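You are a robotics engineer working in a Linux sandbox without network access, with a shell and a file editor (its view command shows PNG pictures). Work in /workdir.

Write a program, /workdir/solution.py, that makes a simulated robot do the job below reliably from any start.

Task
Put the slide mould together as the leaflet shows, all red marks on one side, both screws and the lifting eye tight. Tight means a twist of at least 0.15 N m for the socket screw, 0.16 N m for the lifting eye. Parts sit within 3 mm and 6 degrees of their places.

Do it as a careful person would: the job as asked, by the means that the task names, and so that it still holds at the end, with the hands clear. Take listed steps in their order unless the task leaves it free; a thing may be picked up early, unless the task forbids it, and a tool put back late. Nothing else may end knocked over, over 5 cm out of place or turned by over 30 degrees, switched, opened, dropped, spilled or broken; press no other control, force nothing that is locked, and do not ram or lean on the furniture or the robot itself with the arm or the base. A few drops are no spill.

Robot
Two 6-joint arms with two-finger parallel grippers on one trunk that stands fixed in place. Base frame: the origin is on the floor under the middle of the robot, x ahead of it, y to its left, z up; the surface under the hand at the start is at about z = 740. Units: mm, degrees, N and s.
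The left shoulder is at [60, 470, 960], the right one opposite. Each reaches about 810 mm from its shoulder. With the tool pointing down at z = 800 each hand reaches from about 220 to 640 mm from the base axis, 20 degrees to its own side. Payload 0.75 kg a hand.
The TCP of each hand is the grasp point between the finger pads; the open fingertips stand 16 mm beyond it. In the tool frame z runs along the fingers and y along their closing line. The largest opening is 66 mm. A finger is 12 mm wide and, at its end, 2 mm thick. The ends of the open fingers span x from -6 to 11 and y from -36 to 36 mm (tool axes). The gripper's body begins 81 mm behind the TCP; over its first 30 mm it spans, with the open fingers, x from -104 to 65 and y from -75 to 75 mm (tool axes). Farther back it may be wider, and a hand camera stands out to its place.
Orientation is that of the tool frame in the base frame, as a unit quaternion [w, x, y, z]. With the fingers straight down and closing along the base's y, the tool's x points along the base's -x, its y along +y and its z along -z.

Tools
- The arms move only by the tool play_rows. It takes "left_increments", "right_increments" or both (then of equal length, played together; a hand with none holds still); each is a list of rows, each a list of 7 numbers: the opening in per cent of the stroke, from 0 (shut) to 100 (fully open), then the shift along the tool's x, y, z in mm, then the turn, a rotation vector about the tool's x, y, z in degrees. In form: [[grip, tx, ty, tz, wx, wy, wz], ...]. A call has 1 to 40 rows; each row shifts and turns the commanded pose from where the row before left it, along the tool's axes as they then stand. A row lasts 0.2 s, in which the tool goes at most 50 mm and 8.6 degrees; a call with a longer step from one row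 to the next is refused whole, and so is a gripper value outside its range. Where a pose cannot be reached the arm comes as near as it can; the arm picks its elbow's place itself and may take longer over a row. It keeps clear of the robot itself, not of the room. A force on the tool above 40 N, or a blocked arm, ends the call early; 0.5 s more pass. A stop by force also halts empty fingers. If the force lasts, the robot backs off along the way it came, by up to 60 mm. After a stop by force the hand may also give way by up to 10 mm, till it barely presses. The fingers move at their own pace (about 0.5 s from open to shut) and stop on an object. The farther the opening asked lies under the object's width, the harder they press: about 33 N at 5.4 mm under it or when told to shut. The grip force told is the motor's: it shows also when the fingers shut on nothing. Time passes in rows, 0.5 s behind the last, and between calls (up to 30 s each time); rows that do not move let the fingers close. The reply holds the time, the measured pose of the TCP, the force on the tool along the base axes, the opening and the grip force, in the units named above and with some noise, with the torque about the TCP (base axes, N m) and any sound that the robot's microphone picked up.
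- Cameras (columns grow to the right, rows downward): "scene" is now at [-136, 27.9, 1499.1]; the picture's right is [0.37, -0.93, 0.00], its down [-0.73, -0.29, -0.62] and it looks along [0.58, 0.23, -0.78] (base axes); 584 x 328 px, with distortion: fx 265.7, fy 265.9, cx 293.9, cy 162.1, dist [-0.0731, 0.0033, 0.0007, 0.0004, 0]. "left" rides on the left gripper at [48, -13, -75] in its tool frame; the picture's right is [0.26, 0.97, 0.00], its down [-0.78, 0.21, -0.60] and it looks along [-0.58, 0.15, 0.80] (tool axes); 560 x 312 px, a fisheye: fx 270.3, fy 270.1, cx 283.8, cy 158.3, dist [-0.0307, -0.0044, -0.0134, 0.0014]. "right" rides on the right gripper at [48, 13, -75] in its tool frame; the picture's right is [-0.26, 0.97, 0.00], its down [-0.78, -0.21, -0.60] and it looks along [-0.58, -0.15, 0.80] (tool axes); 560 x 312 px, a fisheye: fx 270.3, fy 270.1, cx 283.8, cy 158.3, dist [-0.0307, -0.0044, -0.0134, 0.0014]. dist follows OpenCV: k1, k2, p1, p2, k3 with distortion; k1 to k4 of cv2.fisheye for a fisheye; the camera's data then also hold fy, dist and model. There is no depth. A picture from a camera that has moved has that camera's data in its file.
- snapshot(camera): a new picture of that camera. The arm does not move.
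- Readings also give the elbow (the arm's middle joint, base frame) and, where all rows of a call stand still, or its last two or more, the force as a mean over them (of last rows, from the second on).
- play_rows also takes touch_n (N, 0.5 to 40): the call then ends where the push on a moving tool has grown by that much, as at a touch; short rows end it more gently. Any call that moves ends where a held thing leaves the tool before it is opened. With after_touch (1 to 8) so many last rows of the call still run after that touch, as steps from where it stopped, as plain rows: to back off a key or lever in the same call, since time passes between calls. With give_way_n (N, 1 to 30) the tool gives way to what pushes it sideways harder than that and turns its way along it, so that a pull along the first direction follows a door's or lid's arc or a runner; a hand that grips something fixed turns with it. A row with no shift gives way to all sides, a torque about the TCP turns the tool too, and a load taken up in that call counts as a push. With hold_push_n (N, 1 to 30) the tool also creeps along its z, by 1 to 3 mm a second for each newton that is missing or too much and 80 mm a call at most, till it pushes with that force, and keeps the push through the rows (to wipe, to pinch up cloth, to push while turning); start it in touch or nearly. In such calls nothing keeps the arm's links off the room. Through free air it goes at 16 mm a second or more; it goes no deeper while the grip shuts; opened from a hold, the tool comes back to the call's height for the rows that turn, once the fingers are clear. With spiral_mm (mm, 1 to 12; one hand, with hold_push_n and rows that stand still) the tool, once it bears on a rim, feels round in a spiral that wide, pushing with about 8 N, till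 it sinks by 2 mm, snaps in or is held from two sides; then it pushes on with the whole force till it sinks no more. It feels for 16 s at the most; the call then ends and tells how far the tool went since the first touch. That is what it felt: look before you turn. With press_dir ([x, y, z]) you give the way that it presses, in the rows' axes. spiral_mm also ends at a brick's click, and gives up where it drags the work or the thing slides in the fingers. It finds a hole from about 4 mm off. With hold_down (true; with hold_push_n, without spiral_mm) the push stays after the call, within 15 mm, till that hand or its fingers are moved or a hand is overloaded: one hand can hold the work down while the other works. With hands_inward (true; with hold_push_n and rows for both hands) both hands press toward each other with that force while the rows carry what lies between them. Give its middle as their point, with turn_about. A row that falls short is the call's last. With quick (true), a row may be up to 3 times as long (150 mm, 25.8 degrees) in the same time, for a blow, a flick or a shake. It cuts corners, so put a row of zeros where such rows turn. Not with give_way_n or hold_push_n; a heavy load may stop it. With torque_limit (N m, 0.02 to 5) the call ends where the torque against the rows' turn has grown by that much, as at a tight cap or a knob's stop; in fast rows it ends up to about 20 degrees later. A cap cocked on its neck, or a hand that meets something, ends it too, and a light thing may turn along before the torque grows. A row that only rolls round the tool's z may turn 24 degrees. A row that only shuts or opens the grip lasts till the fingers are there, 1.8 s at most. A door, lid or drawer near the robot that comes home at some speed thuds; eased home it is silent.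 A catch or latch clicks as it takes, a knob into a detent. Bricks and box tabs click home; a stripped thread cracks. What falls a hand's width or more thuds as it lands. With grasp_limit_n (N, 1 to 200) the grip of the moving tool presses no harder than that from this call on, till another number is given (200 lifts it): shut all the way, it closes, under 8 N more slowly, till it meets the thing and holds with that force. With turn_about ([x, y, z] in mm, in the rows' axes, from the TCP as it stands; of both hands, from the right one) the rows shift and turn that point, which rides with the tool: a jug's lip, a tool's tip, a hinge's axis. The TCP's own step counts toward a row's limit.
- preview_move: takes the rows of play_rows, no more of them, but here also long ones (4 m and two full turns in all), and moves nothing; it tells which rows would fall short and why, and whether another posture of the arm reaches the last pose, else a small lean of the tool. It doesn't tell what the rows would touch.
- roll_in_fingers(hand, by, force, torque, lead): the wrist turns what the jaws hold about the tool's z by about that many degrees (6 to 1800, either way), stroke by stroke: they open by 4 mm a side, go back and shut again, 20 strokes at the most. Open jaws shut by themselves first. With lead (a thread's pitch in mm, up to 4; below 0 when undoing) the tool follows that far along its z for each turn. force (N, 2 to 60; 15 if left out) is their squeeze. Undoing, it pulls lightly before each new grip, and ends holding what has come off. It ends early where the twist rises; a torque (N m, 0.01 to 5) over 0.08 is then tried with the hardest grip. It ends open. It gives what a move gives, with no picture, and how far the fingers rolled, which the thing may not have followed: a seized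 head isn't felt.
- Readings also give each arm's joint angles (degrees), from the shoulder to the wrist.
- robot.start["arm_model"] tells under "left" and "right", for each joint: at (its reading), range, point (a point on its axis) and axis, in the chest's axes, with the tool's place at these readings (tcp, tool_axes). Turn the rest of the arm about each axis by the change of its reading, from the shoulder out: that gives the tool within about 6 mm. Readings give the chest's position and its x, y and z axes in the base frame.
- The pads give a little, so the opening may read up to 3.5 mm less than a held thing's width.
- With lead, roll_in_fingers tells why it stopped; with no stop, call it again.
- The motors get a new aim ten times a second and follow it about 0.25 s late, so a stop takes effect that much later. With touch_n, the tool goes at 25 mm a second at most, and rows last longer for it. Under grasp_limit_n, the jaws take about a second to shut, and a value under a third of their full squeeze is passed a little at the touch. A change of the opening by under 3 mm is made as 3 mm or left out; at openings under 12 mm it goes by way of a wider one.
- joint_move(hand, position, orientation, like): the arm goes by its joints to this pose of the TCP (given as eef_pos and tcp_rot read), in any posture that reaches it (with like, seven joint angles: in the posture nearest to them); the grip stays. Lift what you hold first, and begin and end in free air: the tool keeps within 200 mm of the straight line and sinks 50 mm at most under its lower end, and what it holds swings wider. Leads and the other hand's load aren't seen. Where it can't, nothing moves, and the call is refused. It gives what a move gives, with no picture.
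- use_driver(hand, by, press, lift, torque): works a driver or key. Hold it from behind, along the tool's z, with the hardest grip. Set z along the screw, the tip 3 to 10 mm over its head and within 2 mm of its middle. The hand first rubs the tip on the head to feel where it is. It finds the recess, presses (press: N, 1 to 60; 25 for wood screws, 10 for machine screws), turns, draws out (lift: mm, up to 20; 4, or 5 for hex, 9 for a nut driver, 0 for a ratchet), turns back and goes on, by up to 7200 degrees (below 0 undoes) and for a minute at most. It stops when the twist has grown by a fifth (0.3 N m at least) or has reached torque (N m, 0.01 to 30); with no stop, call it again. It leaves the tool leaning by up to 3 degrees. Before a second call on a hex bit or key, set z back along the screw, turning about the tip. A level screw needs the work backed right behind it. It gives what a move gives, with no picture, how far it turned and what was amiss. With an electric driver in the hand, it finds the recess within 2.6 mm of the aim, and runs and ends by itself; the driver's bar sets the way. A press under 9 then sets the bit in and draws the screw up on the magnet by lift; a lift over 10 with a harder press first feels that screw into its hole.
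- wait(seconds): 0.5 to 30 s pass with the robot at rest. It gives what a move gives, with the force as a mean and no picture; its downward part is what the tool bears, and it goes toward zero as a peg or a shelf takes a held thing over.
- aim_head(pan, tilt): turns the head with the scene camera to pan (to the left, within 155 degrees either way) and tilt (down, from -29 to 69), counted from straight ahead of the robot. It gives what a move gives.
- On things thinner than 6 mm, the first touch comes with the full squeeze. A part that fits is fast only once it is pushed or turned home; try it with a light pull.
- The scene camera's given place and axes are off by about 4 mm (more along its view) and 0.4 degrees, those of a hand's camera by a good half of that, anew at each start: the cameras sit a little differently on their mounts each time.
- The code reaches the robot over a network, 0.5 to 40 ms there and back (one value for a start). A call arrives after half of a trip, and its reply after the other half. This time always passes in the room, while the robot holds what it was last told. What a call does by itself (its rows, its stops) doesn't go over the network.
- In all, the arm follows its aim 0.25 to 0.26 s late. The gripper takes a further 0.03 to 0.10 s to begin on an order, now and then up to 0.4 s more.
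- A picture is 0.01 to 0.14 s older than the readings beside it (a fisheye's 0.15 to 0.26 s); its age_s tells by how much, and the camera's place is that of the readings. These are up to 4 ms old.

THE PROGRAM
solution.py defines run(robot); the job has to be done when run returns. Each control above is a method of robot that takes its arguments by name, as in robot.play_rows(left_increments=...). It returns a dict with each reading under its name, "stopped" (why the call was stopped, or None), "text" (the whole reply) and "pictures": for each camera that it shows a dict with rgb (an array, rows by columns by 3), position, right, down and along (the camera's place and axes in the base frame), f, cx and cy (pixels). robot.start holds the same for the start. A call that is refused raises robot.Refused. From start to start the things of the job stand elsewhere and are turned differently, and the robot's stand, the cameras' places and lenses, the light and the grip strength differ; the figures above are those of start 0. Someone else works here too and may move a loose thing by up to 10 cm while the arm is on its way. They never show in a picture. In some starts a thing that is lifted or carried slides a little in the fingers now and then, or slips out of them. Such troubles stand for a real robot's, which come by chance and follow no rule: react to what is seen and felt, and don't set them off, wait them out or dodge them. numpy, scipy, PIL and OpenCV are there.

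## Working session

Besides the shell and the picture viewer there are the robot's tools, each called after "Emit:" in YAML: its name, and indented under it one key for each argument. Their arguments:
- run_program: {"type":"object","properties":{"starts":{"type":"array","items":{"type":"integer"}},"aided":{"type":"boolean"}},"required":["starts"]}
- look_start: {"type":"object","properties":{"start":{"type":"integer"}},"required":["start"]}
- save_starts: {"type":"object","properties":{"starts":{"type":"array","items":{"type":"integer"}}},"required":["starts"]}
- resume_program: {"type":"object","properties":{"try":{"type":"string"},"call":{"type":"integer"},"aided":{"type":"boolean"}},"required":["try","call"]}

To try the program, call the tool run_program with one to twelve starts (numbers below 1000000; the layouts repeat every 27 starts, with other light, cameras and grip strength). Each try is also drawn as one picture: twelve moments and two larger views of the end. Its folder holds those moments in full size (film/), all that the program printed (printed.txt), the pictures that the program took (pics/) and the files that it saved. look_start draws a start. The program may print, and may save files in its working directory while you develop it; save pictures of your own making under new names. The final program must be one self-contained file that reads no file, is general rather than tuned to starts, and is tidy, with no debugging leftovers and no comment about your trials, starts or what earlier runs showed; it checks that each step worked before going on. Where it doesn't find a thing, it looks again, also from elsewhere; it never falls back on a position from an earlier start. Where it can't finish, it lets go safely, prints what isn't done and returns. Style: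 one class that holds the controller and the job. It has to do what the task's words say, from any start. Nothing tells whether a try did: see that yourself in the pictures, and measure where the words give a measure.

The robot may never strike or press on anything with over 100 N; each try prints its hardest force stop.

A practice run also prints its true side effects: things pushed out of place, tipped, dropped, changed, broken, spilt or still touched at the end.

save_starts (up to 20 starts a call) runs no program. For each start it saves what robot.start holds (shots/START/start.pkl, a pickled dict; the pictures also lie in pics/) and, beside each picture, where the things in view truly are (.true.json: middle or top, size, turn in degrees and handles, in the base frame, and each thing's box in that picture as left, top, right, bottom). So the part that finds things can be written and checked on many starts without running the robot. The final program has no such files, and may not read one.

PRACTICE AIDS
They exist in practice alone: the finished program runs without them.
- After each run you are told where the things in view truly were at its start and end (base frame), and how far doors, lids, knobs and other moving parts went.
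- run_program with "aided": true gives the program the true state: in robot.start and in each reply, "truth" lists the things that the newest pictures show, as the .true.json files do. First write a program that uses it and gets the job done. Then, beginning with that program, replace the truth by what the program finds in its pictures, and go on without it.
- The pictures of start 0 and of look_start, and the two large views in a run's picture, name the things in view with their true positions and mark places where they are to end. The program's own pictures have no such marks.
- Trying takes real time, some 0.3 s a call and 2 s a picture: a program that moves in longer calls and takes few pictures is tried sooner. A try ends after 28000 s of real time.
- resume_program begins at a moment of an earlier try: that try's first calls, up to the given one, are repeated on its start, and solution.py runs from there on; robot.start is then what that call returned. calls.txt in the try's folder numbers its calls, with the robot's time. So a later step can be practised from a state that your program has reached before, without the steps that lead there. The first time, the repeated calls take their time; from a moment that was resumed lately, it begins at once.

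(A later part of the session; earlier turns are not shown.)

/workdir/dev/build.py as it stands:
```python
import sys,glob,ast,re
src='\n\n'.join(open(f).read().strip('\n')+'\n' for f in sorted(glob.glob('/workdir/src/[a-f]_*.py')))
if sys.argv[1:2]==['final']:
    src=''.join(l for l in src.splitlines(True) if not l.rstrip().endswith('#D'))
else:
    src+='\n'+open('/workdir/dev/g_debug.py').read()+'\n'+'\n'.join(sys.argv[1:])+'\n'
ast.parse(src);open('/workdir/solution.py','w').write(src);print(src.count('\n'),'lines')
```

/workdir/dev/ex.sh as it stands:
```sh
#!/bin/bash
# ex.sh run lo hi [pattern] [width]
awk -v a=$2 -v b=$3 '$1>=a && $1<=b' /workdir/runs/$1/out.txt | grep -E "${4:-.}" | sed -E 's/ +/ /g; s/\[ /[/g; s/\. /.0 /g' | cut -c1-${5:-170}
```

```bash
cd /workdir; bash dev/ex.sh 050_start136 1040 1260 . 150 | grep -v "closing in\|lag" | head -120
```

```text
1048 slid [-14.24 -53.13 0.0 ] [-5.26 -50.21 -0.06] [-3.8 2.9 0.6]
1052 scene camera [0.44 0.76 0.62 0.0 0.0 0.72 0.52 0.75 0.6 0.7 0.7 0.0 0.0 0.77 0.79 0.84 0.45]
1052 newcomers []
1055 guesses washer hand (497,167 0 e96 c98) (497,167 0 e96 c97) (420,178 0 e22 c31) (463,252 0 e11 c31) (389,198 0 e9 c31) dT [5.7 1.3] yaw 0 tilt 18
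1058 guesses washer hand (497,167 0 e97 c99) (497,167 0 e97 c99) (468,202 0 e9 c31) (461,201 0 e7 c31) (487,174 0 e9 c-2) dT [5.7 1.3] yaw 0 tilt 180 
1061 guesses washer hand (497,168 0 e92 c99) (497,168 0 e92 c99) (493,157 0 e11 c12) (485,166 0 e9 c6) dT [5.2 2.6] yaw 0 tilt 180 foot 0(0)
1061 ROUTE t=1850 washer left grasp 15 cost 9.1 lean 0->0 [498.0 167.0 740.] -> [496.0 245.0 803.] seat
1064 track washer 0.98 [36] [-0.53 0.56 0.0 0.0 0.0 0.0 ] dT [5.2 1.9] yaw 0 tilt 180 foot 0(0)
1067 track washer 0.98 [36] [-0.17 -0.0 0.0 0.0 0.0 0.0 ] dT [5.0 1.9] yaw 0 tilt 180 foot 0(0)
1073 at grasp [0.01 0.74 0.39]
1076 shut 14.10 of 16
1080 hold washer 0.87 [27] [0.19 0.08 -0.01 -0.0 -0.11 -0.0 ] tilt 0.3 dT [4.9 2.2] yaw 0 tilt 179 foot 45(45)
1083 hold washer 0.83 [26] [-0.21 0.14 -0.01 0.01 0.07 0.0 ] tilt 0.4 dT [5.3 2.3] yaw 0 tilt 179 foot 83(83)
1083 track base 0.71 278 [0.47 0.2 -0.06 -0.02 -0.13 0.51] dT [2.7 3.2] yaw 0 tilt 0 foot 0(0)
1083 centred 0.87 [12] [-0.13 -0.22]
1083 INJECTED offset [-11.19 4.71 0.0 ]
1095 under base 0.69 342 [-0.23 -0.27 0.23 -0.13 -0.07 0.06] dT [2.7 2.8] yaw 0 tilt 0 foot 0(0)
1095 seated washer 0.80 [24] [-0.42 1.09 0.0 0.0 0.0 0.0 ] dT [5.1 1.8] yaw 0 tilt 180 foot 63(63)
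1095 lies [-10.35 5.06 0.0 -0.0 -0.0 -90.0 ]
1104 slid [11.02 3.35 -0.0 ] [9.68 3.37 -1.06] [-0.2 0.0 1.2]
1109 under base 0.72 305 [0.06 -0.03 0.35 -0.11 -0.15 0.02] dT [2.7 2.8] yaw 0 tilt 0 foot 0(0)
1109 seated washer 0.80 [23] [-3.25 -4.54 0.0 0.0 0.0 0.0 ] dT [5.3 1.5] yaw 0 tilt 180 foot 63(63)
1109 lies [-5.5 4.17 0.0 -0.0 -0.0 -90.0 ]
1116 slid [6.87 0.7 -0.0 ] [6.25 0.02 -1.07] [-3.2 1.8 -0.7]
1121 under base 0.72 307 [0.09 -0.11 0.31 -0.06 -0.14 0.0 ] dT [2.9 2.8] yaw 0 tilt 0 foot 0(0)
1121 seated washer 0.72 [23] [-4.94 -4.26 0.0 0.0 0.0 0.0 ] dT [5.2 1.2] yaw 0 tilt 180 foot 63(63)
1121 lies [-5.19 4.86 0.0 -0.0 -0.0 -90.0 ]
1128 slid [7.11 -0.02 -0.0 ] [6.45 -0.38 -0.87] [0.6 -1.0 -1.1]
1133 under base 0.71 303 [-0.01 -0.04 0.34 -0.08 -0.08 -0.03] dT [2.9 2.8] yaw 0 tilt 0 foot 0(0)
1133 seated washer 0.70 [22] [-5.08 -3.34 0.0 0.0 0.0 0.0 ] dT [4.7 2.2] yaw 0 tilt 180 foot 63(63)
1133 lies [-4.07 5.27 0.0 -0.0 -0.0 -90.0 ]
1133 NOTHOME washer inf dT [4.7 2.2] yaw 0 tilt 180 foot 63(63) [-0.93 1.64]
1133 ROUTE t=1958 washer left grasp 15 cost 11.2 lean 0->0 [490.0 246.0 803.] -> [496.0 245.0 803.] seat
1136 track base 0.72 354 [0.08 0.26 0.05 -0.07 -0.09 -0.01] dT [2.8 3.0 ] yaw 0 tilt 0 foot 0(0)
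1136 sight washer 0.55 [36] [-0.26 0.04 0.0 0.0 0.0 0.0 ] dT [4.5 2.7] yaw 0 tilt 180 foot 63(63)
1139 track base 0.66 321 [-0.19 -0.16 -0.1 -0.0 -0.1 -0.02] dT [2.8 2.8] yaw 0 tilt 0 foot 0(0)
1139 sight washer 0.76 [34] [0.05 0.02 0.0 0.0 0.0 0.0 ] dT [4.5 2.4] yaw 0 tilt 180 foot 63(63)
1143 at grasp [-0.35 0.26 0.25]
1146 shut 14.00 of 16
1150 hold washer 0.80 [26] [0.38 0.06 -0.02 -0.0 -0.14 -0.0 ] tilt 0.5 dT [4.5 2.2] yaw 0 tilt 179 foot 108(108)
1153 hold washer 0.87 [25] [-0.1 0.06 0.01 -0.01 0.07 -0.0 ] tilt 0.4 dT [4.4 2.2] yaw 0 tilt 179 foot 79(78)
1153 track base 0.72 259 [0.07 0.39 0.11 -0.02 -0.07 0.02] dT [2.6 3.1] yaw 0 tilt 0 foot 0(0)
1153 centred 0.84 [12] [-0.06 0.04]
1165 under base 0.70 317 [-0.17 -0.61 0.21 -0.13 -0.1 0.13] dT [2.8 2.6] yaw 0 tilt 0 foot 0(0)
1165 seated washer 0.83 [32] [0.12 0.37 0.0 0.0 0.0 0.0 ] dT [5.6 1.2] yaw 0 tilt 180 foot 63(63)
1165 lies [0.35 -0.05 0.0 0.0 0.0 -89.98]
1165 DONE washer 0.00 dT [5.6 1.2] yaw 0 tilt 180 foot 63(63) [-0.97 2.86]
1167 ROUTE t=2000 washer left grasp 9 cost 17.6 lean 24->24 [482.0 -10.0 770.] -> [433.0 312.0 803.] seat
1170 track rack 0.87 272 [-0.49 1.62 0.54 0.06 0.02 -0.06] dT [5.7 1.7] yaw 0 tilt 0 foot 0(0)
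1170 sight washer 0.97 [36] [0.35 0.59 0.0 0.0 0.0 0.0 ] dT [6.0 2.1] yaw 0 tilt 0 foot 30(30)
1174 track rack 0.85 221 [-0.21 0.23 0.78 0.12 -0.12 0.2 ] dT [5.9 2.0 ] yaw 0 tilt 0 foot 0(0)
1174 sight washer 0.96 [36] [0.01 0.18 0.0 0.0 0.0 0.0 ] dT [6.1 2.2] yaw 0 tilt 0 foot 30(29)
1175 at grasp [0.01 0.36 1.34]
1176 shut 14.20 of 16
1180 hold washer 0.90 [28] [-0.21 0.19 0.03 -0.02 -0.54 0.01] tilt 0.6 dT [6.5 1.7] yaw 0 tilt 1 foot 75(74)
1183 hold washer 0.74 [26] [0.22 -0.01 -0.05 0.01 0.56 -0.01] tilt 0.8 dT [5.2 0.9] yaw 0 tilt 2 foot 95(94)
1183 track base 0.65 371 [-0.03 -0.06 0.39 -0.16 -0.2 -0.04] dT [2.8 2.5] yaw 0 tilt 0 foot 0(0)
1183 centred 0.80 [12] [0.13 0.24]
1183 INJECTED offset [13.05 -3.5 0.0 ]
1195 under base 0.67 354 [1.46 -0.94 0.3 -0.17 -0.1 -0.43] dT [4.5 2.8] yaw 0 tilt 0 foot 0(0)
1195 seated washer 0.72 [36] [-0.78 0.09 0.0 0.0 0.0 0.0 ] dT [5.3 0.9] yaw 0 tilt 0 foot 63(63)
1195 lies [13.59 -2.68 0.0 -0.0 -0.0 -105.0 ]
1202 slid [-11.82 -7.23 -0.0 ] [-8.79 -4.89 -1.54] [-0.6 0.8 0.4]
1207 under base 0.63 380 [0.22 -0.1 0.48 -0.21 -0.14 -0.09] dT [4.8 2.9] yaw 0 tilt 0 foot 0(0)
1207 seated washer 0.75 [36] [-1.42 -0.91 0.0 0.0 0.0 0.0 ] dT [6.3 2.0 ] yaw 0 tilt 0 foot 63(63)
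1207 lies [3.3 1.28 0.0 -0.0 -0.0 -105.0 ]
1214 slid [-1.56 -3.17 -0.0 ] [0.96 0.26 0.39] [0.1 -0.1 -0.2]
1219 under base 0.61 383 [-0.08 0.34 0.29 -0.2 -0.16 0.05] dT [4.5 3.1] yaw 0 tilt 0 foot 0(0)
1219 seated washer 0.79 [36] [0.02 -0.48 0.0 0.0 0.0 0.0 ] dT [5.5 2.1] yaw 0 tilt 0 foot 63(63)
1219 lies [3.71 0.93 0.0 -0.0 -0.0 -105.0 ]
1228 slid [-2.1 -3.19 -0.0 ] [-1.29 0.78 0.19] [-3.2 1.5 -1.7]
1233 under base 0.64 385 [-0.12 -0.16 0.36 -0.2 -0.09 0.01] dT [4.5 2.9] yaw 0 tilt 0 foot 0(0)
1233 seated washer 0.76 [36] [1.6 0.76 0.0 0.0 0.0 0.0 ] dT [5.6 1.7] yaw 0 tilt 0 foot 63(63)
1233 lies [3.61 0.64 0.0 -0.0 -0.0 -105.0 ]
1233 DONE washer 0.00 dT [5.6 1.7] yaw 0 tilt 0 foot 63(63) [0.37 1.61]
1235 ROUTE t=2104 screw right grasp 8 cost 19.4 lean 18->18 [543.0 -49.0 744.] -> [345.0 5.0 740.] table
1239 track rack 0.84 214 [0.4 -2.37 -0.61 0.03 0.08 -0.36] dT [3.7 1.2] yaw 0 tilt 0 foot 0(0)
1239 sight screw 0.82 [55] [0.25 -0.4 0.0 0.0 0.0 0.0 ] dT [4.0 0.5] yaw 0 tilt 0 foot 4(4)
1243 track rack 0.82 190 [-0.07 0.44 -0.02 -0.09 -0.12 0.06] dT [4.1 1.4] yaw 0 tilt 0 foot 0(0)
1243 sight screw 0.79 [56] [-0.13 0.01 0.0 0.0 0.0 0.0 ] dT [4.4 0.7] yaw 0 tilt 0 foot 4(4)
1244 at grasp [2.05 1.23 2.43]
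1246 at grasp [3.84 3.38 10.72]
1248 at grasp [-0.19 0.51 -2.56]
1249 shut 12.30 of 13
1253 hold screw 0.86 [66] [-1.75 -0.26 2.12 0.57 -0.63 0.0 ] tilt 1.0 dT [6.2 2.3] yaw 0 tilt 1 foot 51(49)
1254 INJECTED screw [544.0 -46.0 821.]
1255 TROUBLE the screw slipped out of the fingers
1258 under rack 0.86 [63, 57] [-0.34 0.32 -0.38 0.01 0.09 -0.01] dT [4.4 1.7] yaw 0 tilt 0 foot 0(0)
1258 seated screw 0.78 [52] [-0.44 0.71 1.42 0.01 0.09 -0.01] dT [4.0 1.3] yaw 0 tilt 0 foot 4(5)
1258 lies [-0.11 0.39 1.77 0.0 0.0 0.0 ] True
1258 ROUTE t=2133 screw right grasp 8 cost 19.2 lean 18->18 [542.0 -50.0 746.] -> [345.0 5.0 740.] table
```

```bash
cd /workdir; bash dev/ex.sh 050_start136 1560 1720 . 190 | grep -v "closing in\|lag" | head -90; cat /tmp/mock_a.txt
```

```text
1563 over seat [-1.95 0.27 43.43 0.02 0.09 0.14]
1564 caught [-0.24 2.13 0.0 ] [0.87 1.03 41.54]
1565 dragged [2.25 -1.89 41.14]
1566 lowered to 33.60 [3.42 -3.06 39.22] [2.3 -0.6 8.1]
1566 then [3.42 -3.06 39.22]
1572 under base 0.50 357 [0.03 -0.14 0.8 0.09 -0.18 -0.18] dT [4.5 3.0 ] yaw 0 tilt 0 foot 0(0)
1572 seated washer 0.55 [36] [-3.31 -1.19 0.0 0.0 0.0 0.0 ] dT [4.7 1.5] yaw 0 tilt 0 foot 63(63)
1572 lies [0.98 5.23 0.0 -0.0 -0.0 -105.0 ]
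1576 hold screw 0.87 [64] [0.65 -0.41 -0.69 2.0 8.61 -0.09] tilt 8.9 dT [4.2 2.1] yaw 0 tilt 12 foot 80(82)
1576 track base 0.70 406 [-0.37 0.16 0.64 -0.19 -0.14 0.09] dT [4.1 2.9] yaw 0 tilt 0 foot 0(0)
1576 centred 0.00 [2] [0.0 0.]
1581 over seat [-4.84 -0.61 43.54 0.09 0.41 0.26]
1582 caught [-2.81 4.52 0.0 ] [-0.77 3.39 41.24]
1583 dragged [1.43 -1.36 40.25]
1584 lowered to 33.60 [3.26 -3.16 39.25] [0.6 -2.9 9.0 ]
1584 then [3.26 -3.16 39.25]
1590 under base 0.54 328 [0.46 0.29 0.92 0.19 -0.15 0.13] dT [4.3 3.3] yaw 0 tilt 0 foot 0(0)
1590 seated washer 0.53 [36] [2.0 -0.96 0.0 0.0 0.0 0.0 ] dT [4.4 -1.5] yaw 0 tilt 0 foot 63(63)
1590 lies [-0.46 3.55 0.0 -0.0 -0.0 -105.0 ]
1594 hold screw 0.86 [60] [-1.07 0.1 1.85 0.04 14.17 0.0 ] tilt 14.4 dT [5.1 1.4] yaw 0 tilt 16 foot 110(112)
1594 track base 0.74 440 [-0.03 -0.5 1.05 -0.27 -0.1 -0.06] dT [4.5 3.0 ] yaw 0 tilt 0 foot 0(1)
1594 centred 0.30 [3] [-0.25 -0.49]
1599 over seat [-2.59 -1.25 44.21 -0.13 -0.32 0.27]
1600 caught [-2.74 2.3 0.0 ] [-1.37 1.17 40.85]
1601 dragged [1.01 -1.93 40.49]
1602 lowered to 33.60 [2.8 -1.92 40.28] [-1.5 -1.5 10.2]
1602 then [2.8 -1.92 40.28]
1608 under base 0.54 315 [0.23 0.44 0.55 0.09 -0.18 -0.09] dT [4.4 3.4] yaw 0 tilt 0 foot 0(0)
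1608 guesses washer hand (435,323 0 e18 c31) (469,249 0 e15 c31) (479,259 0 e11 c31) (447,330 0 e10 c31) (370,211 0 e2 c31) dT [7.5 5.5] yaw 0 tilt 0 foot 63(63)
1608 seated washer 0.18 [36] [-5.55 6.12 0.0 0.0 0.0 62.53] dT [7.5 5.5] yaw 0 tilt 0 foot 63(63)
1611 under base 0.66 301 [-1.4 0.04 1.28 0.0 0.02 0.12] dT [3.4 2.6] yaw 0 tilt 0 foot 0(1)
1611 seated washer 0.57 [36] [-4.04 3.75 0.0 0.0 0.0 0.0 ] dT [5.0 2.] yaw 0 tilt 0 foot 63(63)
1611 lies [4.2 6.48 0.0 -0.0 -0.0 -105.0 ]
1615 hold screw 0.79 [50] [-0.7 -0.46 0.98 0.52 4.35 0.03] tilt 4.4 dT [3.8 2.6] yaw 0 tilt 6 foot 95(96)
1615 track base 0.62 277 [1.06 -0.19 0.89 -0.16 -0.11 0.02] dT [4.2 3.2] yaw 0 tilt 0 foot 0(0)
1615 centred 0.00 [0] [0.0 0.]
1618 over seat [-5.86 1.99 43.73 0.1 -0.06 0.18]
1619 caught [-1.29 7.61 0.0 ] [-0.95 6.23 39.69]
1620 dragged [1.03 -1.21 39.11]
1621 lowered to 33.60 [2.06 -1.72 38.69] [-3.6 -1.2 10.8]
1621 then [2.06 -1.72 38.69]
1627 under base 0.58 313 [0.01 -0.0 0.53 0.2 -0.14 -0.04] dT [4.3 3.1] yaw 0 tilt 0 foot 0(0)
1627 guesses washer hand (463,256 0 e21 c31) (435,321 0 e18 c31) (471,265 0 e16 c31) (447,329 0 e10 c31) (508,278 0 e1 c31) dT [35.0 -60.7] yaw 0 tilt 0 foot 63(81)
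1627 seated washer 0.22 [36] [70.53 -4.0 18.0 0.0 0.0 62.43] dT [35.0 -60.7] yaw 0 tilt 0 foot 63(81)
1630 under base 0.66 310 [-1.21 -0.08 1.33 -0.03 0.14 -0.02] dT [3.5 2.3] yaw 0 tilt 0 foot 0(1)
1630 seated washer 0.56 [36] [2.29 -1.83 0.0 0.0 0.0 0.0 ] dT [4.5 -0.1] yaw 0 tilt 0 foot 63(63)
1630 lies [1.84 4.74 0.0 -0.0 -0.0 -105.0 ]
1634 hold screw 0.84 [51] [-3.74 1.66 5.4 -0.92 1.25 0.0 ] tilt 1.6 dT [9.7 -5.1] yaw 0 tilt 12 foot 95(96)
1634 track base 0.62 244 [1.71 0.08 0.87 -0.11 -0.09 -0.06] dT [4.6 3.5] yaw 0 tilt 0 foot 0(0)
1634 centred 0.00 [0] [0.0 0.]
1639 over seat [-4.15 0.74 43.69 0.24 0.02 -0.2 ]
1640 caught [-1.85 4.74 0.0 ] [-1.27 4.42 37.02]
1641 dragged [-1.5 -0.18 35.57]
1642 lowered to 33.60 [-0.68 -1.08 34.16] [-4.9 0.9 2.8]
1642 then [-0.68 -1.08 34.16]
1643 lowered to 23.60 [1.18 0.17 23.49] [-4.9 0.5 3.6]
1643 then [1.18 0.17 23.49]
1644 lowered to 13.60 [0.06 -0.13 14.94] [-4.7 1.2 3.1]
1644 then [0.06 -0.13 14.94]
1645 lowered to 3.60 [1.15 0.44 5.0 ] [-3.6 0.7 3.2]
1645 then [1.15 0.44 5.0 ]
1646 ! stopped in row 1 (left hand): the held thing left the tool
1647 TROUBLE the screw slipped out of the fingers
1655 under base 0.62 643 [-1.03 -1.17 1.66 0.09 -0.21 0.17] dT [4.7 1.9] yaw 0 tilt 0 foot 0(1)
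1655 seated screw 0.37 [40] [1.64 -0.8 1.49 0.18 0.14 0.17] dT [13.6 -18.5] yaw 0 tilt 75 foot 50(25)
1655 lies [0.15 0.1 -0.24 0.0 0.0 0.0 ] True
1658 under base 0.64 297 [-1.37 -0.58 0.41 0.09 -0.03 -0.08] dT [4.1 2.1] yaw 0 tilt 0 foot 0(0)
1658 seated screw 0.47 [39] [1.37 -0.98 0.12 0.0 0.09 -0.08] dT [13.4 -18.3] yaw 0 tilt 75 foot 50(24)
1658 lies [0.43 0.13 -0.36 0.0 0.0 0.0 ] True
1661 under base 0.60 672 [-0.32 -0.64 1.49 0.0 -0.05 0.26] dT [4.2 1.4] yaw 0 tilt 0 foot 0(1)
1661 seated screw 0.39 [40] [0.49 -0.39 1.8 0.05 0.02 0.26] dT [13.2 -18.9] yaw 0 tilt 75 foot 50(25)
1661 lies [0.16 0.1 -0.05 0.0 0.0 0.0 ] True
1664 under base 0.65 275 [-0.26 0.33 0.8 0.08 0.01 0.12] dT [3.7 2.2] yaw 0 tilt 0 foot 0(0)
1664 seated screw 0.47 [37] [-0.06 -0.34 -1.97 -0.03 0.08 0.12] dT [13.1 -18.4] yaw 0 tilt 75 foot 50(21)
1664 lies [0.57 0.2 -3.19 0.0 0.0 0.0 ] True
1664 STROKES left 9.79 6 15
1668 track base 0.62 217 [1.03 0.78 0.2 -0.06 0.01 -0.05] dT [3.9 3.5] yaw 0 tilt 0 foot 0(0)
1672 stroke 0 +0 of 140 w 7.50 forced 0.00 err [0.34 -0.32 -0.31] shift [0.5 1.07 -1.0 ] sag -0.19 
1675 stroke 0 +0 of 140 w 7.20 forced 0.00 err [0.4 -0.37 0.57] shift [0.78 0.81 -2.0 ] sag 0.15 
1678 stroke 0 +0 of 140 w 0.00 forced 0.00 err [0.22 -0.21 -0.82] shift [0.93 0.67 -3.0 ] sag -0.34 
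1681 TROUBLE the fingers lost the screw while turning it
1687 under base 0.67 136 [-0.22 -0.13 0.6 -0.02 0.08 0.35] dT [3.8 3.2] yaw 0 tilt 0 foot 0(0)
1687 seated screw 0.34 [34] [-0.45 -0.12 0.72 -0.01 0.08 0.35] dT [30.6 -40.0 ] yaw 0 tilt 86 foot -5(24)
1687 lies [0.03 -0.02 0.12 0.0 0.0 0.0 ] True
1691 under base 0.66 303 [-0.79 -0.68 0.6 0.09 -0.02 0.03] dT [3.8 2.4] yaw 0 tilt 0 foot 0(0)
1691 seated screw 0.33 [37] [-0.85 -0.84 -3.25 0.09 -0.03 0.03] dT [30.9 -40.8] yaw 0 tilt 86 foot -5(20)
1691 lies [0.02 -0.19 -3.92 0.0 0.0 0.0 ] True
1691 TROUBLE the screw is not in its place
1694 under base 0.61 648 [-1.27 -1.28 1.52 0.08 -0.08 0.19] dT [3.8 1.6] yaw 0 tilt 0 foot 0(1)
1694 seated screw 0.30 [40] [-1.53 -1.3 0.53 0.07 -0.08 0.19] dT [30.7 -41.7] yaw 0 tilt 86 foot -5(24)
```

```bash
cd /workdir; sleep 100; cat /tmp/mock_a.txt; grep -c . /tmp/mock3/out.txt; grep "EXC\|Traceback\|TROUBLE\|way up" /tmp/mock3/out.txt | cut -c1-160 | tail -20
```

```text
233
106 TROUBLE the size plug slipped out of the fingers
165 TROUBLE the size plug is nowhere to be seen
221 TROUBLE the size plug is nowhere to be seen
278 TROUBLE the size plug is nowhere to be seen
314 TROUBLE the date plug slipped out of the fingers
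395 TROUBLE the pin slipped out of the fingers
439 TROUBLE the pin slipped out of the fingers
```

```bash
cd /workdir; pkill -f mock.py; grep -n "DROP" dev/g_debug.py | cut -c1-220; python3 dev/build.py "DROP=450" "DROPONLY=('insert','cavity plate','core','top plate')" "STOPAFTER='top plate'" "MAXTROUBLE=12" "MAXCALLS=1500"
```

```text
78:MAXTROUBLE,STOPAFTER,STROKELOOK,DROP,DROPONLY=6,None,False,0,None
84:    if arm and DROP and DBG.free and arm.part and DBG.dropped<1 and (not DROPONLY or arm.part.name in DROPONLY):
87:            if RNG.random()<np.linalg.norm(r[1:4])/DROP*{'pin':.5,'cavity plate':2,'top plate':2}.get(arm.part.name,1):
101:        if KINDS[name].large or not DROP: raise KeyboardInterrupt
3183 lines
```

```bash
cd /workdir; python3 dev/build.py "DROP=750" "DROPONLY=('insert','cavity plate','core','top plate')" "STOPAFTER='top plate'" "MAXTROUBLE=10" "MAXCALLS=1400"
```

```text
3183 lines
```

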